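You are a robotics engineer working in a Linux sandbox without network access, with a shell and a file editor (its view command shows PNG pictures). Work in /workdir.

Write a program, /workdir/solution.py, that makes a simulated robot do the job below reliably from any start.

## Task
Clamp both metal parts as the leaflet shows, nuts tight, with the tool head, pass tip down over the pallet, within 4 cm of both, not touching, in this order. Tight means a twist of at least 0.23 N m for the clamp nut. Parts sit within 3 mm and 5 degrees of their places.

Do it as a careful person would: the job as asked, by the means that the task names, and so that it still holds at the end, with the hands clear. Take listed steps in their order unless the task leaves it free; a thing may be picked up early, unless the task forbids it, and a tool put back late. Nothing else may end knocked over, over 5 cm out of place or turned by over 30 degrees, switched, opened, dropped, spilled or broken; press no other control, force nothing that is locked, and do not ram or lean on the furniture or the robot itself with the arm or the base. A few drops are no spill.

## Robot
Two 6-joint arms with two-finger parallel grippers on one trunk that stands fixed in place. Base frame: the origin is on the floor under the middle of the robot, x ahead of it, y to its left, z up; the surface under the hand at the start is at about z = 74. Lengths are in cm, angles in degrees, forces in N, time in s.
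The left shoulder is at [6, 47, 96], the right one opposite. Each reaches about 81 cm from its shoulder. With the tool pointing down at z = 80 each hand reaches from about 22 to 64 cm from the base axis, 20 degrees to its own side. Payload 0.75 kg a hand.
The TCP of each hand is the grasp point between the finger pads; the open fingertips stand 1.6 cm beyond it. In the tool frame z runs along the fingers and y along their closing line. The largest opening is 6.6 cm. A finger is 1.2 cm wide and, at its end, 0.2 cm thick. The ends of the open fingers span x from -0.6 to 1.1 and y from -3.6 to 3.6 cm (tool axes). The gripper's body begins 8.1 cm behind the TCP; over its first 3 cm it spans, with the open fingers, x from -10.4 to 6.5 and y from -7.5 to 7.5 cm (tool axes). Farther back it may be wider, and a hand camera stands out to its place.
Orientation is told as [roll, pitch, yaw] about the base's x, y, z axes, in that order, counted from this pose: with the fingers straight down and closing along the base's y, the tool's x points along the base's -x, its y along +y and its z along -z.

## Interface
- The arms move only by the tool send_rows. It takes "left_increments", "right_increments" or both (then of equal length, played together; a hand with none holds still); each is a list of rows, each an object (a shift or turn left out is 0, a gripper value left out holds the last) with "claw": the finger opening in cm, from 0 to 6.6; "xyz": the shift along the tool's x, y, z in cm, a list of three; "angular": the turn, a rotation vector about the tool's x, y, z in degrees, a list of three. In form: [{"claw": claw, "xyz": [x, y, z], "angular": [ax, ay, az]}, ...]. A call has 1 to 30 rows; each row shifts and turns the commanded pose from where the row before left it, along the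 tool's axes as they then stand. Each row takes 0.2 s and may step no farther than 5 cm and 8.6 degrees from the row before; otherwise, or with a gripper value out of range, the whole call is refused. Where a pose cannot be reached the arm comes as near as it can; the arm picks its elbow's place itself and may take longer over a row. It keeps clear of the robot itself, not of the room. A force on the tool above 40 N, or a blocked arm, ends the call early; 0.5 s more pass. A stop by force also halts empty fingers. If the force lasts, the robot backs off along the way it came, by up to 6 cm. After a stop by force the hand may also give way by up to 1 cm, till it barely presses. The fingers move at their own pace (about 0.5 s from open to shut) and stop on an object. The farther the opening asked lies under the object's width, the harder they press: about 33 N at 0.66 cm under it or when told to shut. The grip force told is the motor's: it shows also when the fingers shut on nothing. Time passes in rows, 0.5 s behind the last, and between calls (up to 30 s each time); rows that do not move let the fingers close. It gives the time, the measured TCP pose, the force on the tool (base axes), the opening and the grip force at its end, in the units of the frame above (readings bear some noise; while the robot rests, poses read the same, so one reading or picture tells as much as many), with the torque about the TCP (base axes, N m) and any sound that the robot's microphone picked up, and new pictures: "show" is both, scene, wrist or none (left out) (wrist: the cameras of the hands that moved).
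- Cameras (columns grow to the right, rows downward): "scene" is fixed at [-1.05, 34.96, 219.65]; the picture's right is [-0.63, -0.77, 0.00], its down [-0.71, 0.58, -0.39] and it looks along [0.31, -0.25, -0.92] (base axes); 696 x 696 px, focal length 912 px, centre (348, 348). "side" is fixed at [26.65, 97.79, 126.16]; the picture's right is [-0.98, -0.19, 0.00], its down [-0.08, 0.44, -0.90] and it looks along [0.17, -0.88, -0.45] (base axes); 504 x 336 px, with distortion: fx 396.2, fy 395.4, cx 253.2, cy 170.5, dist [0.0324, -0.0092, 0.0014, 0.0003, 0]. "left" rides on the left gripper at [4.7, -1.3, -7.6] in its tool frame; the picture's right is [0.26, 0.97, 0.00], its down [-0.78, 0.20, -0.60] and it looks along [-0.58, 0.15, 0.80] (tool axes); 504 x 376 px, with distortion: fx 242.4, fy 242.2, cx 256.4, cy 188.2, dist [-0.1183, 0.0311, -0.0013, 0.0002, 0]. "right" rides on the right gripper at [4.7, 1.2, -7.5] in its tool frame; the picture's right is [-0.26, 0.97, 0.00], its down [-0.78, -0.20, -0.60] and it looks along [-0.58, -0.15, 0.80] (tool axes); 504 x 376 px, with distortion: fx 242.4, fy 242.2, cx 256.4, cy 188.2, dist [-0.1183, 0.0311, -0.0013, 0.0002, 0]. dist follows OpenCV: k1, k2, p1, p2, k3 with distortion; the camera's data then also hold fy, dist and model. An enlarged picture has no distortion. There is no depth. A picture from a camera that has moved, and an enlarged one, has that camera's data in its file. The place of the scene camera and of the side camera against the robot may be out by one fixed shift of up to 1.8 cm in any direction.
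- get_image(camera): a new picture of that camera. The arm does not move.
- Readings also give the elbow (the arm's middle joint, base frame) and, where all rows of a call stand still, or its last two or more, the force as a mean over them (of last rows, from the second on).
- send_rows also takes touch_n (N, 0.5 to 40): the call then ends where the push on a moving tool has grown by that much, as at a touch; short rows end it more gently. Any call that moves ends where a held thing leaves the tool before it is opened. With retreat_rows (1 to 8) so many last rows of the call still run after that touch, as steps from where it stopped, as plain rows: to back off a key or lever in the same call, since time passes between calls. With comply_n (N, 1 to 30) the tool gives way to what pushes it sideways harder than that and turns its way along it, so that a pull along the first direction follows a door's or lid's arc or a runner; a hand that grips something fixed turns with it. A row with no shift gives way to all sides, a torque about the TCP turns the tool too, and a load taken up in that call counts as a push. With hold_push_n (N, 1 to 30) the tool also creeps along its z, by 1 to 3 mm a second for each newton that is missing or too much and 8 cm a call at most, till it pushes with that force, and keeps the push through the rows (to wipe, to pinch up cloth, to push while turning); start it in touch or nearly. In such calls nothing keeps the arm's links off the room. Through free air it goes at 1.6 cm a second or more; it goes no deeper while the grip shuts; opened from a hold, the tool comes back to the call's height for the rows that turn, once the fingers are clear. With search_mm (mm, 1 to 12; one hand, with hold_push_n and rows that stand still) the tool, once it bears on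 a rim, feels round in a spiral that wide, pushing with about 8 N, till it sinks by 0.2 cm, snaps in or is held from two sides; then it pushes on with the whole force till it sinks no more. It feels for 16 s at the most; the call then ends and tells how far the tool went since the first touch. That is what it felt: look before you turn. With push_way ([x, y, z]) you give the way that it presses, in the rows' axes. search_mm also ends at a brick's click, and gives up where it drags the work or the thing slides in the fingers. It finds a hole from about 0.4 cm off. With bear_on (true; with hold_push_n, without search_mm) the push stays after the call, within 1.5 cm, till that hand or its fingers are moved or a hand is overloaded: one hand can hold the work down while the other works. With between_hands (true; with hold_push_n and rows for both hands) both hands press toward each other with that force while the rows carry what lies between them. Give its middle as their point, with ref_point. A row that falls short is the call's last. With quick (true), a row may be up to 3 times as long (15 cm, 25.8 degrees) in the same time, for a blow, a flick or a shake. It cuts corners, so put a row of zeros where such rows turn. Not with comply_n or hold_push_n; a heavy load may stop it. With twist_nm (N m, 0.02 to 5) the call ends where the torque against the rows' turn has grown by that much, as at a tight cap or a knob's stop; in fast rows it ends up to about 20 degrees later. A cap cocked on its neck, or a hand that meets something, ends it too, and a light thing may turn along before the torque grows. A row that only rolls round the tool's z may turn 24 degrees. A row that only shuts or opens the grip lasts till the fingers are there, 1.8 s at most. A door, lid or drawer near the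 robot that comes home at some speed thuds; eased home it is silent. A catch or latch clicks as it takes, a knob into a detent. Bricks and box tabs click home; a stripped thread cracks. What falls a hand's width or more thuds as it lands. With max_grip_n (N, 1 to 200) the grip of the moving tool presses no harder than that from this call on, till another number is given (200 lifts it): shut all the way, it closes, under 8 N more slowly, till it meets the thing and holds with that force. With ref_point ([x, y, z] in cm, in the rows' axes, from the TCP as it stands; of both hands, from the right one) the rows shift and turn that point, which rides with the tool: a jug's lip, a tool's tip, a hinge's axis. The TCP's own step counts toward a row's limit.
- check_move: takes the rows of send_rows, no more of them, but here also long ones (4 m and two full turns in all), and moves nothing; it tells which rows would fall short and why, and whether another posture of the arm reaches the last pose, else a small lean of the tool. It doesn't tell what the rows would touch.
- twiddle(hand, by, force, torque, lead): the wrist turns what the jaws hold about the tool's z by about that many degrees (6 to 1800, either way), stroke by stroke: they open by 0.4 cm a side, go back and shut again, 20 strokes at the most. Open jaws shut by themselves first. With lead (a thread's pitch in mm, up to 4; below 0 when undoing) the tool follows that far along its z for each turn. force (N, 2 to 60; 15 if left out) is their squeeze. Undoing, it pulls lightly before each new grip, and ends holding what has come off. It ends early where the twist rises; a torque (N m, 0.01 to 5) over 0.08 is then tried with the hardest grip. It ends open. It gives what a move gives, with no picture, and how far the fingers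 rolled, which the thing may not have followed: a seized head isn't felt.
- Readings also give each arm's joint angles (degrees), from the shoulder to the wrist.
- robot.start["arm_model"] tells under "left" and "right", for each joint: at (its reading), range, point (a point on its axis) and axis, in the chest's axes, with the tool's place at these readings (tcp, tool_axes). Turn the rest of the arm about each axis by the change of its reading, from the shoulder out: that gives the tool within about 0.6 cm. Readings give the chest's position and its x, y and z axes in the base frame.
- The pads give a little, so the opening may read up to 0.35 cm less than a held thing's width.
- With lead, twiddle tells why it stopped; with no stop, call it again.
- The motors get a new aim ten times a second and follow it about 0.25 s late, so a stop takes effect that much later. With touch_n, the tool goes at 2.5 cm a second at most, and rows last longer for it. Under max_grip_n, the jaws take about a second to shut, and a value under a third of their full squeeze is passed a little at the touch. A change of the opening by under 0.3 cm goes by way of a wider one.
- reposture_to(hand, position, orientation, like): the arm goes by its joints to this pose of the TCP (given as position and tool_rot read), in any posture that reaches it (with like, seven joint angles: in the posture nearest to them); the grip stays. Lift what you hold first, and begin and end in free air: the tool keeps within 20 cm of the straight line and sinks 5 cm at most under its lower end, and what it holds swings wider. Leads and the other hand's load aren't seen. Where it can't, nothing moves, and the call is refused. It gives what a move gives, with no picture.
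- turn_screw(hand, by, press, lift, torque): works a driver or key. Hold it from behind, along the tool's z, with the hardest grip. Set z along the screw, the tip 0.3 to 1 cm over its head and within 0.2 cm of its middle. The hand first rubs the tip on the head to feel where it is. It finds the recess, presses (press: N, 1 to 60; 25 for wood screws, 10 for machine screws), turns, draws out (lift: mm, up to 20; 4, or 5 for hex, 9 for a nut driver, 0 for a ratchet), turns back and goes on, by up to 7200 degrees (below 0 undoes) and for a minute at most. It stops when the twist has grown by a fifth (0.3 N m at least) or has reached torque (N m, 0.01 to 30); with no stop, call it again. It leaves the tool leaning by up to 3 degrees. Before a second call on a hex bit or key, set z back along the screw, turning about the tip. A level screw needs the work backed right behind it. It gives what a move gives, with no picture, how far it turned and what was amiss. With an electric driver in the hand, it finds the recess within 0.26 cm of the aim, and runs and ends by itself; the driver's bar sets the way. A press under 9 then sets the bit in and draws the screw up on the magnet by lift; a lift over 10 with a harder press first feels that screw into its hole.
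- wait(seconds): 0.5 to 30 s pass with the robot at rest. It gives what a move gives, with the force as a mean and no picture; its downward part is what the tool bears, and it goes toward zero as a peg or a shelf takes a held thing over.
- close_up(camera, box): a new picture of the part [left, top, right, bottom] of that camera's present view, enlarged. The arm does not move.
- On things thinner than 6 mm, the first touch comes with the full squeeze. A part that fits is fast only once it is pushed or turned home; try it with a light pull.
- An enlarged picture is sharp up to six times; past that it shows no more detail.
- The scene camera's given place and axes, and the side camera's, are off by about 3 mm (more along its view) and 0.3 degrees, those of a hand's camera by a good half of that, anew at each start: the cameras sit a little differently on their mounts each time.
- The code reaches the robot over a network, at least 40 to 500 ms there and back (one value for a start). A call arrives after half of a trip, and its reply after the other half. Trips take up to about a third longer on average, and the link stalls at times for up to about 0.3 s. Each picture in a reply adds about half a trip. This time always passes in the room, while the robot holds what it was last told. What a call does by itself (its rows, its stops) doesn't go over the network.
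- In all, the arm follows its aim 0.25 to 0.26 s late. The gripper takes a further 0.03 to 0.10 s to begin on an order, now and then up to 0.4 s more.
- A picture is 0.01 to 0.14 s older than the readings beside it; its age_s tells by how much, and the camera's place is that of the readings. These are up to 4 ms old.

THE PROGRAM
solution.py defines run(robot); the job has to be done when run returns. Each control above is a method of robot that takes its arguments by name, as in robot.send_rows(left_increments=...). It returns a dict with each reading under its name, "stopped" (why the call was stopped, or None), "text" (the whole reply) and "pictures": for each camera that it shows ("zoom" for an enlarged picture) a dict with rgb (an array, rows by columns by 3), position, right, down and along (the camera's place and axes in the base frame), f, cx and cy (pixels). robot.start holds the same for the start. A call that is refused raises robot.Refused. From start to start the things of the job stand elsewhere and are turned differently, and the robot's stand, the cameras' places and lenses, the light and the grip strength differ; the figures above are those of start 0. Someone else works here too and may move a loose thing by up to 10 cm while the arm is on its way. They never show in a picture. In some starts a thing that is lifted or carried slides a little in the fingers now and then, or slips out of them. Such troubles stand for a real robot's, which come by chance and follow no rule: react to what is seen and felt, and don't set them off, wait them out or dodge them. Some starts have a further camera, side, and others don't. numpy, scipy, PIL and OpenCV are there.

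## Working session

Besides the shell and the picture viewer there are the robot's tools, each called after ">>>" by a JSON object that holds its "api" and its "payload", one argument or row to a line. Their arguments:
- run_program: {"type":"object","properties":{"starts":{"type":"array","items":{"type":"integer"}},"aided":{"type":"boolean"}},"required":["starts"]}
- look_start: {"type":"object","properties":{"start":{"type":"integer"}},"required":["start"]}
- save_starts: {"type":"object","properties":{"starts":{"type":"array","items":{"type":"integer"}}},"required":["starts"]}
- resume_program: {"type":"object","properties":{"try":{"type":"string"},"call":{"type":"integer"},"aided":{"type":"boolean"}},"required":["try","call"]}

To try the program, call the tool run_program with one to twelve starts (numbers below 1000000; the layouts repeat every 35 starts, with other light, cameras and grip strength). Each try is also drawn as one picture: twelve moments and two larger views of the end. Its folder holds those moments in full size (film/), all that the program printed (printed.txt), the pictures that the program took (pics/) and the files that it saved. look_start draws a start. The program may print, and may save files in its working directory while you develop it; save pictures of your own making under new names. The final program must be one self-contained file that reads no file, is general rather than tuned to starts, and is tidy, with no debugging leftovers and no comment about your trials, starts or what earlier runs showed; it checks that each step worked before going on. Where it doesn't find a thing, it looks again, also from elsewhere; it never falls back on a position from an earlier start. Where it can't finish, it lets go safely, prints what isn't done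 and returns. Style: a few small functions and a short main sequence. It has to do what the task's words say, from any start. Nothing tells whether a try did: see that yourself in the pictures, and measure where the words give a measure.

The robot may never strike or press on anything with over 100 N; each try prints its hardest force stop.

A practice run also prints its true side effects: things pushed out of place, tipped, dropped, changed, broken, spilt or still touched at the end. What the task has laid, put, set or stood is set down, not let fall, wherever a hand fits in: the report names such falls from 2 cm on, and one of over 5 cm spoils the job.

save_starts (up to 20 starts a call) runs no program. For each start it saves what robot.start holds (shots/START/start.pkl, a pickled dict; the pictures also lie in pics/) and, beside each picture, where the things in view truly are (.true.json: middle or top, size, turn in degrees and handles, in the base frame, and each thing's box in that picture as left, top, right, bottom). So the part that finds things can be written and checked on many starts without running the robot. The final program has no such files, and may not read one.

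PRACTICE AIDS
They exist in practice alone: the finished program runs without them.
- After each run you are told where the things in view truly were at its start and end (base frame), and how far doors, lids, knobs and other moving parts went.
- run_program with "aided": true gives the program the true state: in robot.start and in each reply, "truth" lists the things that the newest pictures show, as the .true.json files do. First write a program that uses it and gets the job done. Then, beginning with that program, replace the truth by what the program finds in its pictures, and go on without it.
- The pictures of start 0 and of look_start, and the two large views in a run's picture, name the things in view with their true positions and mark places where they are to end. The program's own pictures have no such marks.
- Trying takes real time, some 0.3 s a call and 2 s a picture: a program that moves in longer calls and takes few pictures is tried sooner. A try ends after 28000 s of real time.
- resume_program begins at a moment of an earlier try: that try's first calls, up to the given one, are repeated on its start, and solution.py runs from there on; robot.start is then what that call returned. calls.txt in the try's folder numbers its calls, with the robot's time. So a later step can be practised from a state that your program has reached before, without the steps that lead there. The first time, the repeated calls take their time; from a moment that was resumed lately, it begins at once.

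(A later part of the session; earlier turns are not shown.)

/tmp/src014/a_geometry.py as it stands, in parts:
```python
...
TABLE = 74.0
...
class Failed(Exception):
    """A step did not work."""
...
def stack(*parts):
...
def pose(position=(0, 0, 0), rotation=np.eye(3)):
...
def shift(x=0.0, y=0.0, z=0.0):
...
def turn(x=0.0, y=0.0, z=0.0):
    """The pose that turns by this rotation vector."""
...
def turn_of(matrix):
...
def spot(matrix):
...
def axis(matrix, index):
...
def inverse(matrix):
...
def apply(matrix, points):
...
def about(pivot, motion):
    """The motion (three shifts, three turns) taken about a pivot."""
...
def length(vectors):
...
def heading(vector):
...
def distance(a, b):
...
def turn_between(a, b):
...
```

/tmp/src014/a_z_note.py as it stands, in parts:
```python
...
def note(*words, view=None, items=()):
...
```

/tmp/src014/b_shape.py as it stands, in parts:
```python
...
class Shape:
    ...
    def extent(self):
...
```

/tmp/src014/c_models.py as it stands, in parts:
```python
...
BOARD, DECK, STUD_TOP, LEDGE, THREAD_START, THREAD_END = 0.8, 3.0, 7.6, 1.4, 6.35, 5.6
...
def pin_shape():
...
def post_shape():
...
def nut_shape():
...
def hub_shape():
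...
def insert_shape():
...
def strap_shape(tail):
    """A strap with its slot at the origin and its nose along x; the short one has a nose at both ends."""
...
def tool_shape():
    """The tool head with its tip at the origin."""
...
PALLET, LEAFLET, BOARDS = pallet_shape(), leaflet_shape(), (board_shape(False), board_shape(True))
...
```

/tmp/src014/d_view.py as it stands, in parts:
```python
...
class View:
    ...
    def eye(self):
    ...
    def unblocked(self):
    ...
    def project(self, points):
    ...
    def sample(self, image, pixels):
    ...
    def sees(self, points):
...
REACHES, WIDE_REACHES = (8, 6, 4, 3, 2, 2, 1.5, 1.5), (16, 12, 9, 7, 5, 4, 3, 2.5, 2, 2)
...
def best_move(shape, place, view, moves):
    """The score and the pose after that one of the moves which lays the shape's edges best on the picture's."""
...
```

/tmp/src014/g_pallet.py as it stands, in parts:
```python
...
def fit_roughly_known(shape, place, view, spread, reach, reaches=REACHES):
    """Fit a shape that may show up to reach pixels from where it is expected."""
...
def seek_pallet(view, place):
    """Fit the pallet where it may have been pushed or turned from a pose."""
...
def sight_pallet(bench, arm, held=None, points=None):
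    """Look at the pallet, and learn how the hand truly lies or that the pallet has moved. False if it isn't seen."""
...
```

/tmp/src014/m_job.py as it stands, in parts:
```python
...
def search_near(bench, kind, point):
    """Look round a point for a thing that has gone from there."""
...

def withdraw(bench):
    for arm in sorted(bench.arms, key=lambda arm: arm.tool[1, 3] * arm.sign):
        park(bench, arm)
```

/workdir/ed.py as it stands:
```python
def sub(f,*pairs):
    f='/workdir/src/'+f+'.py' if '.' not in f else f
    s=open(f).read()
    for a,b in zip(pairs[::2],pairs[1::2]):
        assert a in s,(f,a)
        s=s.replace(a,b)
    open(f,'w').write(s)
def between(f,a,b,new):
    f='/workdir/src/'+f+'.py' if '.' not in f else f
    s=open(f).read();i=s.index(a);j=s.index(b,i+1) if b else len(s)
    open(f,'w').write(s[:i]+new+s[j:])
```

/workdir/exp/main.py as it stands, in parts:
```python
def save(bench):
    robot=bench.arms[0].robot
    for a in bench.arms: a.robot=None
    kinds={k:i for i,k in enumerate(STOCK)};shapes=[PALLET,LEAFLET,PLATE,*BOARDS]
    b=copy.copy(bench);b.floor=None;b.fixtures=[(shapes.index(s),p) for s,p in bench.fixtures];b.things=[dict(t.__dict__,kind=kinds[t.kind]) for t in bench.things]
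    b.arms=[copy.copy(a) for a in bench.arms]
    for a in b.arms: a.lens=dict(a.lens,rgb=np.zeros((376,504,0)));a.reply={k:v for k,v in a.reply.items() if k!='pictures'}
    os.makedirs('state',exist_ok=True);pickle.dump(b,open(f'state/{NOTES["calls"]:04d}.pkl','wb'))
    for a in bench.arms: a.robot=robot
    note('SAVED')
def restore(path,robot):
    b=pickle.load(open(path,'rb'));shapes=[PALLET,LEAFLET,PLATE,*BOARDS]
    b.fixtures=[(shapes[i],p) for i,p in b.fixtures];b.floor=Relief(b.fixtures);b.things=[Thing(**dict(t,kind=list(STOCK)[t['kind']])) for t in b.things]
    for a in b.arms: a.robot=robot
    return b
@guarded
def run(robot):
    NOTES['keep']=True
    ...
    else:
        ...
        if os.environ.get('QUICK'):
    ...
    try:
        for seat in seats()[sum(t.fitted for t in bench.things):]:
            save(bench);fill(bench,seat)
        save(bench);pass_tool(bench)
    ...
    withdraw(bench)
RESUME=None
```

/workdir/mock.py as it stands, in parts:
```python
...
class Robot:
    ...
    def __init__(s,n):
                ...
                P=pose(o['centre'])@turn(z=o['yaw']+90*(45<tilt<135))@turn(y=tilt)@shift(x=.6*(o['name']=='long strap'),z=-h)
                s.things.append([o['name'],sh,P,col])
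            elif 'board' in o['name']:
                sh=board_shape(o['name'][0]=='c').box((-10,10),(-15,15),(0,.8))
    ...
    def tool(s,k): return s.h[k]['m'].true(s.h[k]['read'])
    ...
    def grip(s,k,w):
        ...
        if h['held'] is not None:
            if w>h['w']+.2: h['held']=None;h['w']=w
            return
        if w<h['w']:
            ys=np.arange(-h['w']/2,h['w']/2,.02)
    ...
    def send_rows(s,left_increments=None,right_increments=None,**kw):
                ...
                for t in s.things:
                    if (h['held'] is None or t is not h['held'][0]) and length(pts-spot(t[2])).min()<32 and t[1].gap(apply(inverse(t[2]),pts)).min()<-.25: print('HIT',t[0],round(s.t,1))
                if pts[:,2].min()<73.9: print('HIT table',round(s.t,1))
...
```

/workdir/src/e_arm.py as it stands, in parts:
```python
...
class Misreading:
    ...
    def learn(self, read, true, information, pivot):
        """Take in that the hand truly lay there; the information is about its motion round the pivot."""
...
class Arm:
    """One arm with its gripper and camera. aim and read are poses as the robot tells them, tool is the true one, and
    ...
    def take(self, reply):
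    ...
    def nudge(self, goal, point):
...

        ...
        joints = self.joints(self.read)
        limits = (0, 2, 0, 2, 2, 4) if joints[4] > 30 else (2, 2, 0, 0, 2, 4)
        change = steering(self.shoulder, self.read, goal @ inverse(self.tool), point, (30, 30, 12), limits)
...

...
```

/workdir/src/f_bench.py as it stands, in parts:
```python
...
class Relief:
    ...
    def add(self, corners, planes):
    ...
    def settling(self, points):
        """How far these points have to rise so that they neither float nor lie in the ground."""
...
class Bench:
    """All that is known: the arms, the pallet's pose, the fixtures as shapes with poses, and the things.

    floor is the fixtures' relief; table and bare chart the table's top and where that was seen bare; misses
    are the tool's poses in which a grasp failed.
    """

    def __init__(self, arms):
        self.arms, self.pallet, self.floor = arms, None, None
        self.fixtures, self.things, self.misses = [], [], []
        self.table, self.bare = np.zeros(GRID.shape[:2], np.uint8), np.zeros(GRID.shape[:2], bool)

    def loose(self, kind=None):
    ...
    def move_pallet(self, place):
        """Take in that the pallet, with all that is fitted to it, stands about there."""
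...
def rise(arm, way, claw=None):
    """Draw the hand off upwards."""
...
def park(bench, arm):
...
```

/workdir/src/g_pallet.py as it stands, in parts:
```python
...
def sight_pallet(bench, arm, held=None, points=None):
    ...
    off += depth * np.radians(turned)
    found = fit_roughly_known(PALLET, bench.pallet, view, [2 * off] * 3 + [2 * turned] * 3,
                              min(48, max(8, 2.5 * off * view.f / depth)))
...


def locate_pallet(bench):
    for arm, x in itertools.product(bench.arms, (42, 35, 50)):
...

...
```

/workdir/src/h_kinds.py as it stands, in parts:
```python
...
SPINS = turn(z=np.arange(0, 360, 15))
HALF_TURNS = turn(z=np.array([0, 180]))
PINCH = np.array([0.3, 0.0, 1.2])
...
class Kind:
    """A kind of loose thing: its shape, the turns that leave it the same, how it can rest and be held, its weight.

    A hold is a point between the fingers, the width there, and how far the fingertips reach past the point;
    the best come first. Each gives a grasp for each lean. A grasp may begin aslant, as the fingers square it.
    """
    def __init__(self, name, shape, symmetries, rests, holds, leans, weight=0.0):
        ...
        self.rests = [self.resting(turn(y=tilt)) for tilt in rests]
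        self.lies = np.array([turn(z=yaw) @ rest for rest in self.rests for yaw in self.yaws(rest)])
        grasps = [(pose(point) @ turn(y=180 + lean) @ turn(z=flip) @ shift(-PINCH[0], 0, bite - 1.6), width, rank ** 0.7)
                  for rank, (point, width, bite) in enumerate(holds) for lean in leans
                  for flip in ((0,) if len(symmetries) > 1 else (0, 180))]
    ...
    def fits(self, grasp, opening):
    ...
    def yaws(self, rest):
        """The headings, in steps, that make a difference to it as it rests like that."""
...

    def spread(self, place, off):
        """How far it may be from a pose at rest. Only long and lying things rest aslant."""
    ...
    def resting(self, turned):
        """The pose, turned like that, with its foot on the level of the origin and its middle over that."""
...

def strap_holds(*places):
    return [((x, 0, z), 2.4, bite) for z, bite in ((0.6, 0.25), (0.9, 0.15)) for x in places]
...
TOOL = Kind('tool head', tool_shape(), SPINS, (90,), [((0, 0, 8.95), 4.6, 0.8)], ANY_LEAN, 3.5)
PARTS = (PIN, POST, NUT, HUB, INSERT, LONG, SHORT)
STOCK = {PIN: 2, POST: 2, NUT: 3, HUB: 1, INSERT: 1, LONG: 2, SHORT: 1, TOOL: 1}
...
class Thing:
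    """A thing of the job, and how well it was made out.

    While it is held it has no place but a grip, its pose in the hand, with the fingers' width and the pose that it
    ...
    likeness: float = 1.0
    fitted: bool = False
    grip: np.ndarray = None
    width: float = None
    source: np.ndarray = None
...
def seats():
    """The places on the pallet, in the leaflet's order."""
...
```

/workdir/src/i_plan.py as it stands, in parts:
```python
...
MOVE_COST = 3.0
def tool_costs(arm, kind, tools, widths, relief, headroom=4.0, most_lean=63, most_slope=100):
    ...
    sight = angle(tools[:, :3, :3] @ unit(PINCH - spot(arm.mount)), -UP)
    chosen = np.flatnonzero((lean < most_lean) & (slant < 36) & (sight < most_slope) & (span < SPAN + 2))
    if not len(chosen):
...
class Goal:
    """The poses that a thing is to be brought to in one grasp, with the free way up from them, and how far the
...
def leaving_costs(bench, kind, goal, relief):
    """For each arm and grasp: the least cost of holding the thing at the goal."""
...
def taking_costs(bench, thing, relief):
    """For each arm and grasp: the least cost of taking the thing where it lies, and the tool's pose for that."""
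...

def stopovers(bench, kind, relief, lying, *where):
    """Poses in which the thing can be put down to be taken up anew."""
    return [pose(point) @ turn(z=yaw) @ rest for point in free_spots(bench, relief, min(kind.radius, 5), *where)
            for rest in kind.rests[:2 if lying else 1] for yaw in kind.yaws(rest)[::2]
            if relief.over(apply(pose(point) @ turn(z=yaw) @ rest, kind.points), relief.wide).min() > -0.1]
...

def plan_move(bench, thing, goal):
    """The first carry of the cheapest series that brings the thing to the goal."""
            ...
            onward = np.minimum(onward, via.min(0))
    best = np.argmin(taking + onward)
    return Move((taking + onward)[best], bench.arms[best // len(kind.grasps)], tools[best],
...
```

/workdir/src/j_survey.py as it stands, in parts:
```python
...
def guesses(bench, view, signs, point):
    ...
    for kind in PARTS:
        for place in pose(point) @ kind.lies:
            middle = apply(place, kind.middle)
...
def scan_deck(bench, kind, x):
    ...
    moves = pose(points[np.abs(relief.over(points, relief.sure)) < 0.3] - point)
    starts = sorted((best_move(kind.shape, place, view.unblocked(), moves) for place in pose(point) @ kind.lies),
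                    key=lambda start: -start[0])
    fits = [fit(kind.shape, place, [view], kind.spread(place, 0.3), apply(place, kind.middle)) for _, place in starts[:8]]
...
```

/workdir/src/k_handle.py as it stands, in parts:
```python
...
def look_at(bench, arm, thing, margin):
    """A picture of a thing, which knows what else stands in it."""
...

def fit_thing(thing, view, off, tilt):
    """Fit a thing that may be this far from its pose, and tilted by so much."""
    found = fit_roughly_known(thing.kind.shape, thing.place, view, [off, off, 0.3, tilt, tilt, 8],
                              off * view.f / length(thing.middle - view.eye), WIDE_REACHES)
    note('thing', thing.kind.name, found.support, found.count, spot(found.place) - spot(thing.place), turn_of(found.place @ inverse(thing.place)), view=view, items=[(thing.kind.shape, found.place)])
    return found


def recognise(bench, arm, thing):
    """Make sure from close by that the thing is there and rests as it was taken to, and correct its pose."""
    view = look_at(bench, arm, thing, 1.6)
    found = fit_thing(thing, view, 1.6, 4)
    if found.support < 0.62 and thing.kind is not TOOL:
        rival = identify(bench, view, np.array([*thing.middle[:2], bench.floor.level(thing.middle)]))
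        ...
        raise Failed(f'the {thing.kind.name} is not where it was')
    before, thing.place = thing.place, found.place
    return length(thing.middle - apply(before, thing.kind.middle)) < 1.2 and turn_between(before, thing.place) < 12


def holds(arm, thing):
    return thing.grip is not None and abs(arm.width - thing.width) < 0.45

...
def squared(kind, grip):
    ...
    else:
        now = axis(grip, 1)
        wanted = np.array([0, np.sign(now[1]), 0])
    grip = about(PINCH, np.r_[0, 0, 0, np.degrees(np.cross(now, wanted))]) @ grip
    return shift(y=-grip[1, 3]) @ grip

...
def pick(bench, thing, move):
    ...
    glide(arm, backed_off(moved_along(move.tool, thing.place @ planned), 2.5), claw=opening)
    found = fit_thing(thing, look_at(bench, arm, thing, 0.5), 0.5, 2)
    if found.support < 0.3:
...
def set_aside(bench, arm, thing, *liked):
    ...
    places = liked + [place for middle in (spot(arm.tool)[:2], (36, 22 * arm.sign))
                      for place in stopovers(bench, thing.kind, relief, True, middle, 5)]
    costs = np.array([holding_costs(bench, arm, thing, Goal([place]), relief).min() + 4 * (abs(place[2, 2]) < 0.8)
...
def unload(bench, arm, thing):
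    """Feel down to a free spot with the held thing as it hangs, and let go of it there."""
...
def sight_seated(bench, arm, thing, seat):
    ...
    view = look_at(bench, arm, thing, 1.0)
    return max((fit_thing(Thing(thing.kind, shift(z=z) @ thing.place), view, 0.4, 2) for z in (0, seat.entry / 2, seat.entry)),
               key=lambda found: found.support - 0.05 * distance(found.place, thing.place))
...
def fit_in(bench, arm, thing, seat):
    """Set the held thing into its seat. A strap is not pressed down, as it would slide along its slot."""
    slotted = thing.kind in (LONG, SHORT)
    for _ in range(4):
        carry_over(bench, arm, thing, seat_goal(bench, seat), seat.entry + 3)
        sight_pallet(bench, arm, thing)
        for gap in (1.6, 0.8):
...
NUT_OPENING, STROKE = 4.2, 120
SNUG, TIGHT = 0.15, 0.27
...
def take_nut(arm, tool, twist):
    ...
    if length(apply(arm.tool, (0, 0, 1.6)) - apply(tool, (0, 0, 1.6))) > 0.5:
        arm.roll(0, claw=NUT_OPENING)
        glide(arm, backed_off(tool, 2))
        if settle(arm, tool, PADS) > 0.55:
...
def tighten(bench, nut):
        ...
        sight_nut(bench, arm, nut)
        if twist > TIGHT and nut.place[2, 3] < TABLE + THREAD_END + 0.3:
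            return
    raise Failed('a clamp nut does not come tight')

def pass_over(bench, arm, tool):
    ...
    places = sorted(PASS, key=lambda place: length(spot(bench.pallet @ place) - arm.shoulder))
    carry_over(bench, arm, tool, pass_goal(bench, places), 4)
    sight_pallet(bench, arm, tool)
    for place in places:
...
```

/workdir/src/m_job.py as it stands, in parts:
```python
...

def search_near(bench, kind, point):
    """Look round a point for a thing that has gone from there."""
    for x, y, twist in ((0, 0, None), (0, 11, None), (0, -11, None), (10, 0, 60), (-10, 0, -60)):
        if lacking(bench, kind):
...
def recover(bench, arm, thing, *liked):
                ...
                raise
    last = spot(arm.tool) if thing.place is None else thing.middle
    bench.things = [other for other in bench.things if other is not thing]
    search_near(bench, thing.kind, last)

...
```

```bash
cd /workdir; cp -r src /tmp/src015a; cat > /tmp/e.py <<'E'
from ed import *
# kinds
sub('h_kinds','''    A hold is a point between the fingers, the width there, and how far the fingertips reach past the point;
    the best come first.''','''    A hold is a frame between the fingers, the width along its y, and how far the fingertips reach past it;
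    the best come first.''',
'''        self.lies = np.array([turn(z=yaw) @ rest for rest in self.rests for yaw in self.yaws(rest)])
        grasps = [(pose(point) @ turn(y=180 + lean) @ turn(z=flip) @ shift(-PINCH[0], 0, bite - 1.6), width, rank ** 0.7)
                  for rank, (point, width, bite) in enumerate(holds) for lean in leans''',
'''        grasps = [(hold @ turn(y=180 + lean) @ turn(z=flip) @ shift(-PINCH[0], 0, bite - 1.6), width, rank ** 0.7)
                  for rank, (hold, width, bite) in enumerate(holds) for lean in leans''',
'''    def spread(self, place, off):''','''    def lies(self, fallen):
        """The poses in which it may lie at the origin."""
        return np.array([turn(z=yaw) @ rest for rest in self.rests_after(fallen) for yaw in self.yaws(rest)])

    def rests_after(self, fallen):
        return self.rests

    def twins(self, place):
        """This pose and those that look much like it."""
        return [place]

    def spread(self, place, off):''')
between('h_kinds','def strap_holds(','PARTS = (','''class Strap(Kind):
    """A strap may come to lie on its side or its back if it falls. Stood on an edge in one of its tips, it topples
    onto its underside."""

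    def __init__(self, name, tail, symmetries, places):
        holds = [(shift(x, 0, z), 2.4, bite) for z, bite in ((0.6, 0.25), (0.9, 0.15)) for x in places]
        holds += [(shift(places[0], 0.75 * side, 0.6) @ turn(x=-90 * side), 1.2, 0.3) for side in (-1, 1)]
        holds += [(shift(x, 0, 0.5) @ turn(x=180), 2.4, 0.2) for x in places[1:]]
        super().__init__(name, strap_shape(tail), symmetries, (0,), holds, UPRIGHT)
        self.odd_rests = [self.resting(turn(x=roll)) for roll in (-90, 90, 180)]
        self.tips = [self.resting(turn(*tilt)) for tilt in ((-55, 0), (55, 0), (0, -70), (0, 70))]
        self.end_for_end, self.over = about(self.middle, np.array([(0, 0, 0, 0, 0, 180), (0, 0, 0, 180, 0, 0)]))

    def rests_after(self, fallen):
        return self.rests + self.odd_rests[:2 * fallen]

    def twins(self, place):
        twins = [place] + [place @ self.end_for_end] * (len(self.symmetries) == 1)
        return twins + [twin @ self.over for twin in twins if abs(place[2, 2]) < 0.5]


ANY_LEAN, UPRIGHT = np.arange(-180, 180, 7.5), np.arange(-52.5, 53, 7.5)
PIN = Kind('dowel pin', pin_shape(), np.vstack([SPINS, shift(z=2.6) @ turn(y=180) @ SPINS]), (0, 90),
           [(shift(z=2.0), 1.2, 0.25)], np.arange(-90, 91, 7.5))
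POST = Kind('heel post', post_shape(), SPINS, (0, 90, 180),
            [(shift(z=1.9), 2.2, 0.3), (shift(z=0.25), 1.0, 0.2)], ANY_LEAN)
NUT = Kind('clamp nut', nut_shape(), SPINS, (0, 90, 180),
           [(shift(z=2.0), 2.8, 0.5), (shift(z=0.3), 1.7, 0.3)], ANY_LEAN)
HUB = Kind('hub blank', hub_shape(), SPINS, (0,), [(shift(z=2.6), 5.2, 0.5)], UPRIGHT, 1.4)
INSERT = Kind('tread insert', insert_shape(), HALF_TURNS, (0,),
              [(shift(x, 0, 1.3), 5.4, 0.5) for x in (0, -1, 1)], UPRIGHT, 2.9)
LONG = Strap('long strap', 4.1, np.eye(4)[None], (-0.6, -2.6, 1.1))
SHORT = Strap('short strap', 2.9, HALF_TURNS, (0, -1.2, 1.2))
TOOL = Kind('tool head', tool_shape(), SPINS, (90,), [(shift(z=8.95), 4.6, 0.8)], ANY_LEAN, 3.5)
''')
sub('h_kinds','''    """A thing of the job, and how well it was made out.
''','''    """A thing of the job, how well it was made out, and for a strap whether its bevel has been seen.
''','''    fitted: bool = False
''','''    fitted: bool = False
    bevel_seen: bool = False
''')
sub('f_bench','''    are the tool's poses in which a grasp failed.''','''    are the tool's poses in which a grasp failed, and fallen the kinds of which one got out of a hand.''',
'''        self.fixtures, self.things, self.misses = [], [], []''','''        self.fixtures, self.things, self.misses, self.fallen = [], [], [], set()''')
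sub('j_survey','for place in pose(point) @ kind.lies:','for place in pose(point) @ kind.lies(kind in bench.fallen):',
'''    starts = sorted((best_move(kind.shape, place, view.unblocked(), moves) for place in pose(point) @ kind.lies),
                    key=lambda start: -start[0])''','''    starts = sorted((best_move(kind.shape, place, view.unblocked(), moves)
                     for place in pose(point) @ kind.lies(kind in bench.fallen)), key=lambda start: -start[0])''')
# plan
sub('i_plan','def stopovers(bench, kind, relief, lying, *where):','def stopovers(bench, kind, relief, rests, *where):',
'for rest in kind.rests[:2 if lying else 1] for yaw','for rest in rests for yaw')
between('i_plan','def plan_move(','    best = np.argmin(taking + onward)','''def costs_at(bench, kind, poses, relief, most_lean=63):
    """For each of these poses, and each arm and grasp: the cost of holding the thing there."""
    costs = [leaving_costs(bench, kind, Goal([place], most_lean=most_lean), relief) for place in poses]
    return np.reshape(costs, (-1, 2 * len(kind.grasps)))


def plan_move(bench, thing, goal):
    """The first carry of the cheapest series that brings the thing to the goal, or a strap onto its underside."""
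    kind, relief = thing.kind, bench.relief(thing)
    thing.place = shift(z=bench.floor.settling(apply(thing.place, kind.points))) @ thing.place
    taking, tools = taking_costs(bench, thing, relief)
    upright = (thing.place @ kind.symmetries)[:, 2, 2].max() > 0.8
    onward, targets = leaving_costs(bench, kind, goal, relief), [None] * len(taking)
    rests = kind.rests[:1 if upright else 2]
    tips = stopovers(bench, kind, relief, kind.tips) if isinstance(kind, Strap) and not upright else []
    if tips:
        costs = costs_at(bench, kind, tips, relief, 72)
        onward, targets, rests = costs.min(0), [tips[k] for k in costs.argmin(0)], kind.odd_rests
    if (taking + onward).min() > MOVE_COST + taking.min() + onward.min():
        poses = stopovers(bench, kind, relief, rests)
        costs = costs_at(bench, kind, poses, relief)
        for _ in range(3 if poses else 0):
            via = costs + (costs + np.tile(kind.costs[:, 0], 2) + onward).min(1)[:, None] + MOVE_COST
            targets = [poses[k] if better else old
                       for k, better, old in zip(via.argmin(0), via.min(0) < onward, targets)]
            onward = np.minimum(onward, via.min(0))
''')
# handle
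sub('k_handle','''def fit_thing(thing, view, off, tilt):
    """Fit a thing that may be this far from its pose, and tilted by so much."""
    found = fit_roughly_known(thing.kind.shape, thing.place, view, [off, off, 0.3, tilt, tilt, 8],
                              off * view.f / length(thing.middle - view.eye), WIDE_REACHES)
    note('thing', thing.kind.name, found.support, found.count, spot(found.place) - spot(thing.place), turn_of(found.place @ inverse(thing.place)), view=view, items=[(thing.kind.shape, found.place)])
    return found
''','''def fit_thing(kind, place, view, off, tilt):
    """Fit a thing that may be this far from a pose, and tilted by so much."""
    found = fit_roughly_known(kind.shape, place, view, [off, off, 0.3, tilt, tilt, 8],
                              off * view.f / length(apply(place, kind.middle) - view.eye), WIDE_REACHES)
    note('thing', kind.name, found.support, found.count, spot(found.place) - spot(place), turn_of(found.place @ inverse(place)), view=view, items=[(kind.shape, found.place)])
    return found


def shows_crease(view, place):
    """Whether the picture has a step of tone where the bevel begins on a strap in this pose."""
    points = apply(place, stack(np.linspace(1.0, 2.2, 25)[:, None], np.linspace(-0.9, 0.9, 13)[None], 1.2))
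    seen = view.sees(points.reshape(-1, 3)).reshape(25, 13).all(0)
    tones = view.sample(view.tones, view.project(points))[:, seen]
    steps = tones[4:] - tones[:-4]
    return seen.sum() > 4 and length(np.median(steps[4:-4] - (steps[:-8] + steps[8:]) / 2, 1)).max() > 0.06


def tell_face(view, strap):
    """Take a strap that lies flat to be face up if its bevel shows or has shown, and else to be on its back."""
    kind = strap.kind
    face_up = strap.place if strap.place[2, 2] > 0 else strap.place @ kind.over
    strap.bevel_seen |= shows_crease(view, face_up) or shows_crease(view, face_up @ kind.end_for_end)
    strap.place = face_up if strap.bevel_seen else face_up @ kind.over
    note('FACE', strap.bevel_seen)
''','''    found = fit_thing(thing, view, 1.6, 4)
''','''    fits = [fit_thing(thing.kind, place, view, 1.6, 4) for place in thing.kind.twins(thing.place)]
    found = max(fits, key=lambda found: found.support + 0.03 * (found is fits[0]))
''','''    before, thing.place = thing.place, found.place
''','''    before, thing.place = thing.place, found.place
    if isinstance(thing.kind, Strap) and thing.kind in bench.fallen and abs(thing.place[2, 2]) > 0.8:
        tell_face(view, thing)
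''','''        now = axis(grip, 1)
''','''        now = axis(grip, 1 + np.abs(grip[1, 1:3]).argmax())
''','''    return shift(y=-grip[1, 3]) @ grip''','''    return shift(y=-apply(grip, kind.middle)[1]) @ grip''',
'fit_thing(thing, look_at(bench, arm, thing, 0.5), 0.5, 2)','fit_thing(thing.kind, thing.place, look_at(bench, arm, thing, 0.5), 0.5, 2)',
'fit_thing(Thing(thing.kind, shift(z=z) @ thing.place), view, 0.4, 2)','fit_thing(thing.kind, shift(z=z) @ thing.place, view, 0.4, 2)',
'''    recognise(bench, arm, thing)
    return True
''','''    if isinstance(thing.kind, Strap) and 0.2 < place[2, 2] < 0.8:
        seek_anew(bench, thing, thing.middle)
    else:
        recognise(bench, arm, thing)
    return True
''','stopovers(bench, thing.kind, relief, True, middle, 5)','stopovers(bench, thing.kind, relief, thing.kind.rests[:2], middle, 5)',
'''    slotted = thing.kind in (LONG, SHORT)''','''    slotted = isinstance(thing.kind, Strap)''',
'''seat.entry + 3)
        sight_pallet(bench, arm, thing)''','''seat.entry + 3)
        watch_pallet(bench, arm, thing)''',
'''claw=NUT_OPENING)
            sight_pallet(bench, arm)''','''claw=NUT_OPENING)
            watch_pallet(bench, arm)''',
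'''places), 4)
    sight_pallet(bench, arm, tool)''','''places), 4)
    watch_pallet(bench, arm, tool)''',
'''        if twist > TIGHT and nut.place[2, 3] < TABLE + THREAD_END + 0.3:
            return
    raise Failed('a clamp nut does not come tight')''','''        down = nut.place[2, 3] < TABLE + THREAD_END + 0.3
        if down and twist > TIGHT:
            return
    if not down:
        raise Failed('a clamp nut does not run down')
    print('A clamp nut is down, but it did not feel tight.')''')
sub('m_job','''def search_near(bench, kind, point):
    """Look round a point for a thing that has gone from there."""
''','''def seek_anew(bench, thing, point):
    """Strike off a thing that has gone, and look for it round a point."""
    kind = thing.kind
    bench.things = [other for other in bench.things if other is not thing]
    if thing.source is not None:
        bench.fallen.add(kind)
''','''    last = spot(arm.tool) if thing.place is None else thing.middle
    bench.things = [other for other in bench.things if other is not thing]
    search_near(bench, thing.kind, last)''','''    seek_anew(bench, thing, spot(arm.tool) if thing.place is None else thing.middle)''')
sub('e_arm','(2, 2, 0, 0, 2, 4)','(2, 2, 0, 4, 2, 6)')
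between('g_pallet','    found = fit_roughly_known(PALLET, bench.pallet, view, [2 * off]','def locate_pallet','''    found = max((fit_roughly_known(PALLET, bench.pallet, view, [2 * off] * 3 + [2 * turned] * 3, reach)
                 for reach in (0, np.clip(2.5 * off * view.f / depth, 8, 48))), key=lambda found: found.support)
    if found.support < 0.62 and points is None:
        found = max(found, seek_pallet(view, bench.pallet), key=lambda found: found.support)
    note('pallet', arm.side, found.support, found.count, spot(found.place) - spot(bench.pallet), turn_of(found.place @ inverse(bench.pallet)), view=view, items=[(PALLET, found.place)])
    if found.support < 0.62 or found.count < 60 or distance(found.place, bench.pallet) > 14:
        return False
    motion = found.place @ inverse(bench.pallet)
    slid, swung = length((apply(motion, found.pivot) - found.pivot)[:2]), abs(turn_of(motion)[2])
    if slid > 0.4 + 2 * off or swung > 1 + 2 * turned:
        if found.count < 150:
            return False
        note('PALLET MOVED', off, turned)
        bench.move_pallet(found.place)
    arm.misreading.learn(arm.read, bench.pallet @ inverse(found.place) @ arm.tool, found.information, found.pivot)
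    return True


def watch_pallet(bench, arm, held=None):
    """Make sure, from higher up if need be, that the pallet still stands under the hand as it did."""
    before = bench.pallet
    for _ in range(3):
        if sight_pallet(bench, arm, held):
            if distance(before, bench.pallet) + turn_between(before, bench.pallet) / 4 > 1.5:
                raise Failed('the pallet has moved')
            return
        note('UNSEEN wide')
        rise(arm, 5)
    raise Failed('the pallet is not to be seen')


''')
E
python3 - < /tmp/e.py; sed -n 40,46p src/a_geometry.py; sed -n 70,75p src/a_geometry.py; cat src/a_z_note.py | sed -n 1,78p | cut -c1-200 | grep -n "def \|class " 
```

```text
def turn(x=0.0, y=0.0, z=0.0):
    """The pose that turns by this rotation vector."""
    vector = np.radians(stack(x, y, z))
    return pose(rotation=Rotation.from_rotvec(vector.reshape(-1, 3)).as_matrix().reshape(vector.shape + (3,)))


def about(pivot, motion):
    """The motion (three shifts, three turns) taken about a pivot."""
    return pose(pivot + motion[..., :3]) @ turn(*np.moveaxis(motion[..., 3:], -1, 0)) @ pose(-pivot)


9:def note(*words, view=None, items=()):
10:    def text(w):
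30:def all_shapes():
34:def shape_key(s):
38:class Recorder:
39:    def __init__(self, robot):
44:    def dump(self, name, kw, reply):
50:    def __getattr__(self, name):
51:        def call(**kw):
60:def publish():
66:def guarded(function):
67:    def run(robot):
```

```bash
cd /workdir; cat > /tmp/e.py <<'E'
from ed import *
sub('i_plan','(slant < 36)','(slant < 41)')
sub('h_kinds','((-55, 0), (55, 0),','((-54, 0), (54, 0),')
sub('k_handle','return thing.grip is not None and abs(arm.width - thing.width) < 0.45','return thing.grip is not None and abs(arm.width - thing.width) < 0.45 and arm.squeeze > 8')
s=open('src/m_job.py').read();s=s[:s.index('def withdraw')]+'''def withdraw(bench):
    """Set down what a hand still holds, and take both hands away."""
    for arm in sorted(bench.arms, key=lambda arm: arm.tool[1, 3] * arm.sign):
        try:
            for thing in bench.things:
                if holds(arm, thing):
                    unload(bench, arm, thing)
            park(bench, arm)
        except (Failed, arm.robot.Refused) as trouble:
            print(f'The {arm.side} hand is not withdrawn: {trouble}.')
'''
open('src/m_job.py','w').write(s)
open('src/z_main.py','w').write('''

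def run(robot):
    bench = Bench([Arm(robot, 'left'), Arm(robot, 'right')])
    steps = [('finding the things', take_stock),
             *((f'fitting a {seat.kind.name}', functools.partial(fill, seat=seat)) for seat in seats()),
             ('passing the tool head over the parts', pass_tool)]
    for done, (_, step) in enumerate(steps):
        try:
            step(bench)
        except (Failed, robot.Refused) as trouble:
            print(f'Stopped: {trouble}. Not done: {", ".join(name for name, _ in steps[done:])}.')
            break
    withdraw(bench)
''')
sub('exp/main.py','    for a in b.arms: a.robot=robot\n    return b','''    for a in b.arms: a.robot=robot;a.weight=0;a.take(robot.start);a.aim=a.read if distance(a.aim,a.read)>2.5 else a.aim
    b.fallen=set()
    return b''','b=copy.copy(bench);b.floor=None;','b=copy.copy(bench);b.floor=None;b.fallen=None;',
'''    try:
        for seat''','''    if os.environ.get('UPSET'): bench.fallen|={LONG,SHORT}
    try:
        EXTRA(bench)
        for seat''','RESUME=None','RESUME=None\ndef EXTRA(bench): pass')
sub('mock.py',"                s.things.append([o['name'],sh,P,col])\n","""                if 'strap' in o['name'] and os.environ.get('UPSET'):
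                    K=LONG if 'long' in o['name'] else SHORT;P=P@pose(K.middle*(1,1,0))@K.odd_rests[int(os.environ['UPSET'][sum('strap' in t[0] for t in s.things)])]
                s.things.append([o['name'],sh,P,col])
""","if w>h['w']+.2: h['held']=None;h['w']=w","""if w>h['w']+.2:
                t=h['held'][0];h['held']=None;h['w']=w
                if 'strap' in t[0] and .2<t[2][2,2]<.8: print('TOPPLED',t[2][2,2].round(2));z=apply(t[2],t[1].extent())[:,2].min();t[2]=pose((*spot(t[2])[:2],z))@turn(z=heading(axis(t[2],0)));s.calm=s.t+5""",
"if (h['held'] is None or t is not h['held'][0]) and","if s.t>getattr(s,'calm',0) and (h['held'] is None or t is not h['held'][0]) and")
E
python3 - < /tmp/e.py; cat build.py; python3 build.py exp/main.py; (UPSET=012 QUICK=1 python3 mock.py 4 > /tmp/m4.txt 2>&1 &) ; UPSET=212 QUICK=1 python3 mock.py 18 2>&1 | tail -8; sleep 20; tail -8 /tmp/m4.txt
```

```text
import sys,glob
parts=[open(f).read() for f in sorted(glob.glob('/workdir/src/[a-y]_*.py'))]
for f in sys.argv[1:]: parts.append('\n\n'+open(f).read())
open('/workdir/solution.py','w').write(''.join(parts))
compile(''.join(parts),'solution.py','exec')
print(sum(p.count('\n') for p in parts),'lines')
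2456 lines
TOPPLED 0.68
HIT long strap 567.9
HIT long strap 568.1
HIT long strap 568.3
TOPPLED 0.33
FAILED the long strap could not be brought to its place
time 772 [('dowel p', -8.8, -0.0, 1.6), ('dowel p', -2.8, 0.0, 1.6), ('tread i', -5.8, -0.0, 3.0), ('hub bla', 7.9, -0.1, 3.0), ('heel po', 16.7, 0.0, 1.8), ('heel po', -16.7, -0.0, 1.8), ('long st', -4.9, -20.2, 0.0), ('long st', -28.7, -3.2, 5.0), ('short s', 11.1, -13.7, 1.2), ('clamp n', 40.8, 12.2, 0.8), ('clamp n', 18.9, -14.5, 0.0), ('clamp n', 14.8, 11.9, 0.0), ('tool he', 21.0, 8.4, 3.1)]
TOPPLED 0.36
TOPPLED 0.35
TOPPLED 0.32
time 1570 [('dowel p', -2.8, 0.0, 1.6), ('dowel p', -8.8, 0.0, 1.6), ('tread i', -6.0, 0.0, 3.0), ('hub bla', 7.9, -0.4, 3.0), ('heel po', 16.7, -0.0, 1.8), ('heel po', -16.7, 0.0, 1.8), ('long st', -16.2, 0.0, 4.4), ('long st', 13.7, 0.0, 4.5), ('short s', 2.1, -0.0, 4.7), ('clamp n', 13.6, 0.1, 5.6), ('clamp n', -13.6, 0.0, 5.6), ('clamp n', 2.3, 0.1, 5.6), ('tool he', -6.8, 12.9, 0.6)]
```

```bash
cd /workdir; cat /tmp/m4.txt | cut -c1-100; for s in 4 18; do echo == $s; awk '/PLAN long/{f=1} /PLAN clamp/{f=0} f' /tmp/mock$s/log.txt | grep "PLAN\|TROUB\|FACE\|down\|blob\|rival\|SEATED\|gripped" | cut -c1-150 | head -42; done
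```

```text
TOPPLED 0.36
TOPPLED 0.35
TOPPLED 0.32
time 1570 [('dowel p', -2.8, 0.0, 1.6), ('dowel p', -8.8, 0.0, 1.6), ('tread i', -6.0, 0.0, 3.0), ('
== 4
[318 426s] PLAN long strap [29.65 -5.94 75.20] 1.00 11.97 right 0.00 [30.72 -0.72 74.97]
[326 437s] gripped 0.00 1.20 0.00
[327 439s] TROUBLE the fingers missed the long strap
[330 442s] blob [29.61 -6.05 74.00] 3.67 long strap [29.64 -5.97 75.28] 0.70 #135
[330 442s] PLAN long strap [29.64 -5.97 75.28] 0.70 12.15 right 1.36 [31.28 -9.28 74.97]
[332 446s] PLAN long strap [29.69 -6.14 75.27] 0.70 11.58 right 2.06 [31.76 -0.12 74.97]
[334 447s] PLAN long strap [29.34 -6.10 75.32] 0.70 11.69 right 4.67 [31.76 -0.12 74.97]
[336 448s] PLAN long strap [29.74 -5.85 75.46] 0.70 12.22 right 9.29 [30.24 -9.88 74.97]
[344 457s] gripped 1.10 1.20 33.00
[357 473s] down [-0.10 -0.21 -0.05] [ 0.19 -0.01  0.22]
[363 479s] blob [31.16 -8.79 74.00] 3.58 long strap [31.22 -8.72 74.78] 0.81 #158
[363 479s] PLAN long strap [31.22 -8.72 74.78] 0.81 3.34 right 2.90 [31.60  0.00 74.00]
[365 482s] FACE False
[365 482s] PLAN long strap [ 62.05 -24.98  75.20] 1.00 12.34 right 15.00 [ 31.74 -15.88  74.97]
[373 493s] gripped 0.00 1.20 0.00
[374 494s] TROUBLE the fingers missed the long strap
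[377 496s] blob [ 62.05 -24.85  74.00] 4.00 long strap [ 62.01 -24.98  75.25] 0.84 #167
[377 496s] PLAN long strap [ 62.01 -24.98  75.25] 0.84 14.17 right 30.29 [23.67 -4.12 77.85]
[385 509s] gripped 1.02 1.20 33.00
[395 524s] down [-0.14 -0.14  0.16] [ 0.46 -0.04 -1.55]
[401 531s] blob [23.16 -4.55 74.00] 3.67 long strap [23.09 -4.57 74.67] 0.68 #177
[401 531s] PLAN long strap [23.09 -4.57 74.67] 0.68 0.83 left 15.40 None
[404 543s] FACE True
[410 550s] gripped 2.20 2.40 33.00
[438 576s] SEATED long strap 0.61 [-0.04  0.02  0.35] [-1.29 -0.22 -0.40]
[440 576s] PLAN short strap [ 50.51 -38.14  75.40] 1.00 13.34 right 45.00 [25.78  6.01 76.73]
[443 583s] FACE False
[449 591s] gripped 2.18 2.40 33.00
[460 608s] down [-0.16 -0.23  0.09] [ 0.39  0.05 -1.07]
[467 623s] blob [25.80  6.03 74.00] 2.95 short strap [25.80  5.95 74.73] 0.67 #203
[467 623s] PLAN short strap [25.80  5.95 74.73] 0.67 0.77 left 16.76 None
[469 625s] FACE True
[475 632s] gripped 2.22 2.40 33.00
[503 659s] SEATED short strap 0.69 [0.03 0.02 0.28] [-0.58  0.53 -0.20]
[505 659s] PLAN long strap [31.26 -8.73 74.64] 0.81 21.71 right 0.76 [26.20 -0.48 75.20]
[508 671s] FACE False
[514 678s] gripped 2.18 2.40 33.00
[524 691s] down [-0.01 -0.02  0.12] [-0.03 -0.08  0.02]
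[528 695s] FACE False
[528 695s] PLAN long strap [26.67 -1.31 74.84] 0.81 13.27 right 48.73 [19.67 -1.88 77.85]
[530 698s] FACE True
[530 698s] PLAN long strap [27.27 -2.43 74.62] 0.81 0.30 right 0.28 None
== 18
[301 405s] PLAN long strap [ 69.02 -33.12  75.20] 1.00 13.74 right 22.50 [29.74 -0.12 74.97]
[311 422s] gripped 0.00 1.20 0.00
[312 423s] TROUBLE the fingers missed the long strap
[316 435s] blob [ 69.05 -33.20  74.00] 4.04 long strap [ 69.04 -33.08  75.22] 0.74 #119
[316 435s] PLAN long strap [ 69.04 -33.08  75.22] 0.74 15.17 right 16.91 [34.51  5.10 74.97]
[324 455s] gripped 1.04 1.20 33.00
[336 478s] down [-0.10 -0.18 -0.05] [ 0.60 -0.40  0.45]
[344 494s] blob [34.49  4.53 74.00] 3.61 long strap [34.53  4.43 74.78] 0.75 #129
[344 494s] PLAN long strap [34.53  4.43 74.78] 0.75 0.15 left 2.93 None
[346 497s] FACE False
[346 497s] PLAN long strap [34.54  4.55 74.67] 0.75 13.95 left 51.67 [45.50 29.77 78.65]
[348 500s] FACE False
[354 507s] gripped 2.18 2.40 33.00
[365 524s] down [-0.01  0.01  0.17] [-0.04  0.00 -0.02]
[371 533s] blob [45.48 29.11 74.80] 1.74 #139
[374 535s] blob [45.47 27.46 74.80] 2.45 #141
[377 538s] blob [45.93 29.97 74.80] 2.69 short strap [46.26 29.69 76.08] 0.27 #143
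[377 538s] blob [45.93 29.97 74.80] 2.69 #144
[380 540s] blob [43.94 28.23 74.80] 2.98 #146
[383 544s] blob [47.30 29.64 74.80] 3.83 #148
[389 550s] PLAN long strap [ 37.74 -35.69  75.40] 1.00 18.28 right 45.55 [28.38  4.33 77.85]
[392 560s] FACE False
[392 560s] PLAN long strap [ 37.13 -36.74  75.69] 1.00 16.59 right 47.17 [28.38  4.33 77.85]
[394 562s] FACE False
[400 569s] gripped 0.00 2.40 0.00
[401 570s] TROUBLE the fingers missed the long strap
[405 577s] blob [ 37.91 -35.67  74.80] 3.77 long strap [ 37.89 -35.65  75.65] 0.73 #159
[416 593s] PLAN long strap [ 37.89 -35.65  75.65] 0.73 3.38 right 4.00 [35.52 -0.30 74.00]
[418 596s] FACE False
[418 596s] PLAN long strap [ 47.52 -18.63  78.27] 0.49 12.05 right 4.90 [27.72  4.28 74.97]
[420 598s] PLAN long strap [ 48.80 -19.67  78.32] 0.49 12.12 right 44.92 [35.36 11.00 76.73]
[422 605s] PLAN long strap [ 48.42 -18.83  78.26] 0.49 11.20 right 45.85 [30.19 -0.18 76.73]
[424 611s] rival -0.10
[430 618s] gripped 0.00 1.20 0.00
[431 620s] TROUBLE the fingers missed the long strap
[435 626s] blob [ 53.91 -27.74  74.80] 7.77 #182
[440 630s] blob [ 54.12 -27.19  74.80] 7.75 #185
[443 635s] blob [ 53.55 -28.30  74.80] 7.94 #187
[455 655s] PLAN long strap [ 37.80 -35.73  75.77] 0.73 16.89 right 46.90 [35.00 10.23 77.85]
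[458 664s] FACE False
[458 664s] PLAN long strap [ 37.88 -35.68  75.44] 0.73 20.15 right 46.13 [28.38  4.33 77.85]
[460 670s] FACE False
```

```bash
cd /workdir; grep -A9 -m1 "PLAN long strap" /tmp/mock4/log.txt | cut -c1-170;  grep -A12 -m1 "PLAN long strap \[ 62.05" /tmp/mock4/log.txt | cut -c1-170
```

```text
[318 426s] PLAN long strap [29.65 -5.94 75.20] 1.00 11.97 right 0.00 [30.72 -0.72 74.97]
[320 431s] thing long strap 0.78 157 [0.14 0.04 1.14] [-1.74  1.78 -0.10] #129
[320 431s] thing long strap 0.77 152 [0.15 0.03 1.18] [-2.36  1.05  0.01] #130
[320 431s] thing long strap 0.62 152 [0.02 0.12 1.10] [-2.63  0.68 -0.03] #131
[320 431s] thing long strap 0.75 151 [0.15 0.03 1.11] [-2.32  1.08 -0.00] #132
[322 433s] thing long strap 0.82 138 [-0.03  0.07  0.11] [ 0.37  1.97 -0.20] #133
[325 436s] settled [0.01 0.00 0.00] [-0.12 -0.04 -0.05] 
[326 437s] gripped 0.00 1.20 0.00
[327 439s] TROUBLE the fingers missed the long strap
[329 442s] survey [29.76 -5.84 74.00]  #134
[365 482s] PLAN long strap [ 62.05 -24.98  75.20] 1.00 12.34 right 15.00 [ 31.74 -15.88  74.97]
[367 486s] thing long strap 0.77 178 [-0.22  0.08  0.83] [-1.11 -4.34  0.04] #161
[367 486s] thing long strap 0.74 143 [1.01 0.49 0.95] [-1.81 -2.30 -0.04] #162
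[367 486s] thing long strap 0.68 174 [-0.81 -0.11  0.95] [-2.48 -0.24 -0.10] #163
[367 486s] thing long strap 0.79 159 [-0.20  0.09  0.96] [-2.18 -1.23 -0.05] #164
[369 488s] thing long strap 0.79 168 [-0.11  0.01 -0.02] [ 0.34 -4.84  0.27] #165
[372 492s] settled [-0.00 -0.00 -0.00] [-0.08  0.08  0.07] 
[373 493s] gripped 0.00 1.20 0.00
[374 494s] TROUBLE the fingers missed the long strap
[376 496s] survey [ 61.71 -24.88  74.00]  #166
[377 496s] blob [ 62.05 -24.85  74.00] 4.00 long strap [ 62.01 -24.98  75.25] 0.84 #167
[377 496s] PLAN long strap [ 62.01 -24.98  75.25] 0.84 14.17 right 30.29 [23.67 -4.12 77.85]
[379 502s] thing long strap 0.84 159 [-0.06 -0.08  0.28] [-0.12 -0.21 -0.20] #168
```

```bash
cd /workdir; python3 mont.py view/a.png 3 0.8 /tmp/mock4/dbg/129.jpg /tmp/mock4/dbg/133.jpg /tmp/mock4/dbg/135.jpg
```

```text
(no output)
```

View /workdir/view/a.png

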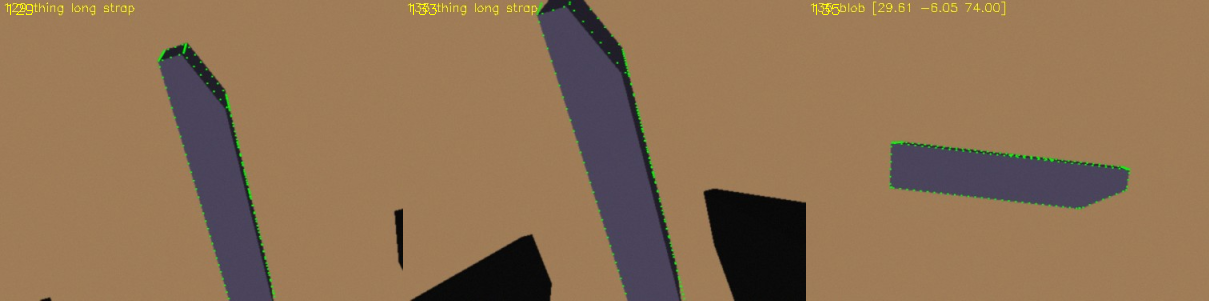

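```bash
cd /workdir; cat > /tmp/e.py <<'E'
from ed import *
sub('k_handle','found.support + 0.03 * (found is fits[0]))','found.support + 0.03 * thing.looks * (found is fits[0]))',
'''    view = look_at(bench, arm, thing, 1.6)
''','''    view = look_at(bench, arm, thing, 1.6)
    thing.looks += 1
''')
sub('h_kinds','''    bevel_seen: bool = False
''','''    looks: int = 0
    bevel_seen: bool = False
''','how well it was made out, and for a strap whether its bevel has been seen.','how well and how often it was made out, and for a strap whether its bevel has shown.')
E
python3 - < /tmp/e.py; ls runs/014_start10/state runs/014_start4/state; grep -n "PLAN long\|TROUBLE\|SAVED" runs/014_start10/log.txt | sed -n 7,16p | cut -c1-140
```

```text
runs/014_start10/state:
0129.pkl
0163.pkl
0207.pkl
0248.pkl
0309.pkl
0372.pkl
0437.pkl
0567.pkl
0615.pkl

runs/014_start4/state:
0127.pkl
0163.pkl
0206.pkl
0242.pkl
0281.pkl
0319.pkl
0379.pkl
0425.pkl
0472.pkl
0516.pkl
0629.pkl
0769.pkl
0866.pkl
292:[372 458s] SAVED
345:[437 540s] SAVED
346:[437 540s] PLAN long strap [ 57.19 -31.84  75.41] 0.68 6.45 right 7.78 [28.50 -0.60 74.00]
361:[463 586s] PLAN long strap [28.69  0.34 74.69] 0.68 0.12 left 1.50 None
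367:[476 612s] TROUBLE the load slipped out
382:[499 641s] PLAN long strap [57.78 -8.24 74.81] 0.66 10.78 right 24.99 [29.30  7.02 74.00]
398:[527 700s] PLAN long strap [29.15  6.74 74.66] 0.66 0.27 left 1.00 None
438:[567 747s] SAVED
486:[615 800s] SAVED
```

```bash
cd /workdir; cat > exp/ta.py <<'E'
RESUME='/workdir/runs/014_start10/state/0437.pkl'
def EXTRA(bench):
    strap=min(bench.loose(LONG),key=lambda t:length(t.middle-(57.2,-31.8,75)));strap.source=strap.place
    seek_anew(bench,strap,spot(bench.arms[0].tool))
E
python3 build.py exp/main.py exp/ta.py
```

```text
2464 lines
```

>>> {"api": "resume_program", "payload": {
  "try": "014_start10",
  "call": 476
}}

```text
start 10: the program ran to its end; ended at 1936 s after 802 calls; force stops 0; side effects: none; picture: runs/015_start10/film.png
truly, at the start (base frame, cm): pallet middle [41.3, -6.3, 77.8], turned -90.0 degrees; dowel pin middle [28.6, 7.6, 75.3], turned 31.0 degrees; dowel pin middle [31.9, 9.9, 75.3], turned -130.0 degrees; tread insert middle [48.7, 45.3, 75.9], turned 106.0 degrees; hub blank middle [41.7, 27.8, 76.7], turned 4.0 degrees; heel post middle [37.1, 35.4, 76.1], turned 0.0 degrees; heel post middle [61.9, 37.8, 75.3], turned -88.0 degrees; long strap middle [57.5, -31.6, 75.4], turned 180.0 degrees; long strap middle [58.0, -7.8, 74.6], turned 42.0 degrees; short strap middle [49.4, -32.2, 75.4], turned -117.0 degrees; clamp nut middle [42.6, -47.2, 76.1], turned 158.0 degrees; clamp nut middle [53.2, -38.7, 76.1], turned -95.0 degrees; clamp nut middle [57.5, -55.3, 75.3], turned -110.0 degrees; tool head middle [53.6, -12.4, 76.1], turned 27.0 degrees; workpiece board middle [43.5, 27.5, 75.0], turned -90.0 degrees; clamp board middle [43.5, -37.5, 77.3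], turned -90.0 degrees
truly, at the end (base frame, cm): pallet middle [41.3, -6.3, 77.8], turned -90.0 degrees; dowel pin middle [41.3, 2.5, 76.9], turned 34.0 degrees; dowel pin middle [41.3, -3.5, 76.9], turned -170.0 degrees; tread insert middle [41.4, -0.5, 78.9], turned -91.0 degrees; hub blank middle [41.3, -14.1, 78.9], turned -41.0 degrees; heel post middle [41.3, 10.5, 77.1], turned 170.0 degrees; heel post middle [41.2, -22.9, 77.1], turned 78.0 degrees; long strap middle [41.3, -20.6, 79.0], turned 89.0 degrees; long strap middle [41.4, 8.2, 79.0], turned -91.0 degrees; short strap middle [41.2, -8.3, 79.0], turned 91.0 degrees; clamp nut middle [41.3, 7.4, 80.9], turned 22.0 degrees; clamp nut middle [41.2, -20.0, 80.9], turned -20.0 degrees; clamp nut middle [41.3, -8.4, 80.9], turned -161.0 degrees; tool head middle [53.9, -11.6, 76.3], turned 25.0 degrees; clamp board middle [43.5, -37.5, 77.3], turned -90.0 degrees; workpiece board middle [43.5, 27.5, 75.0], turned -90.0 degrees
```

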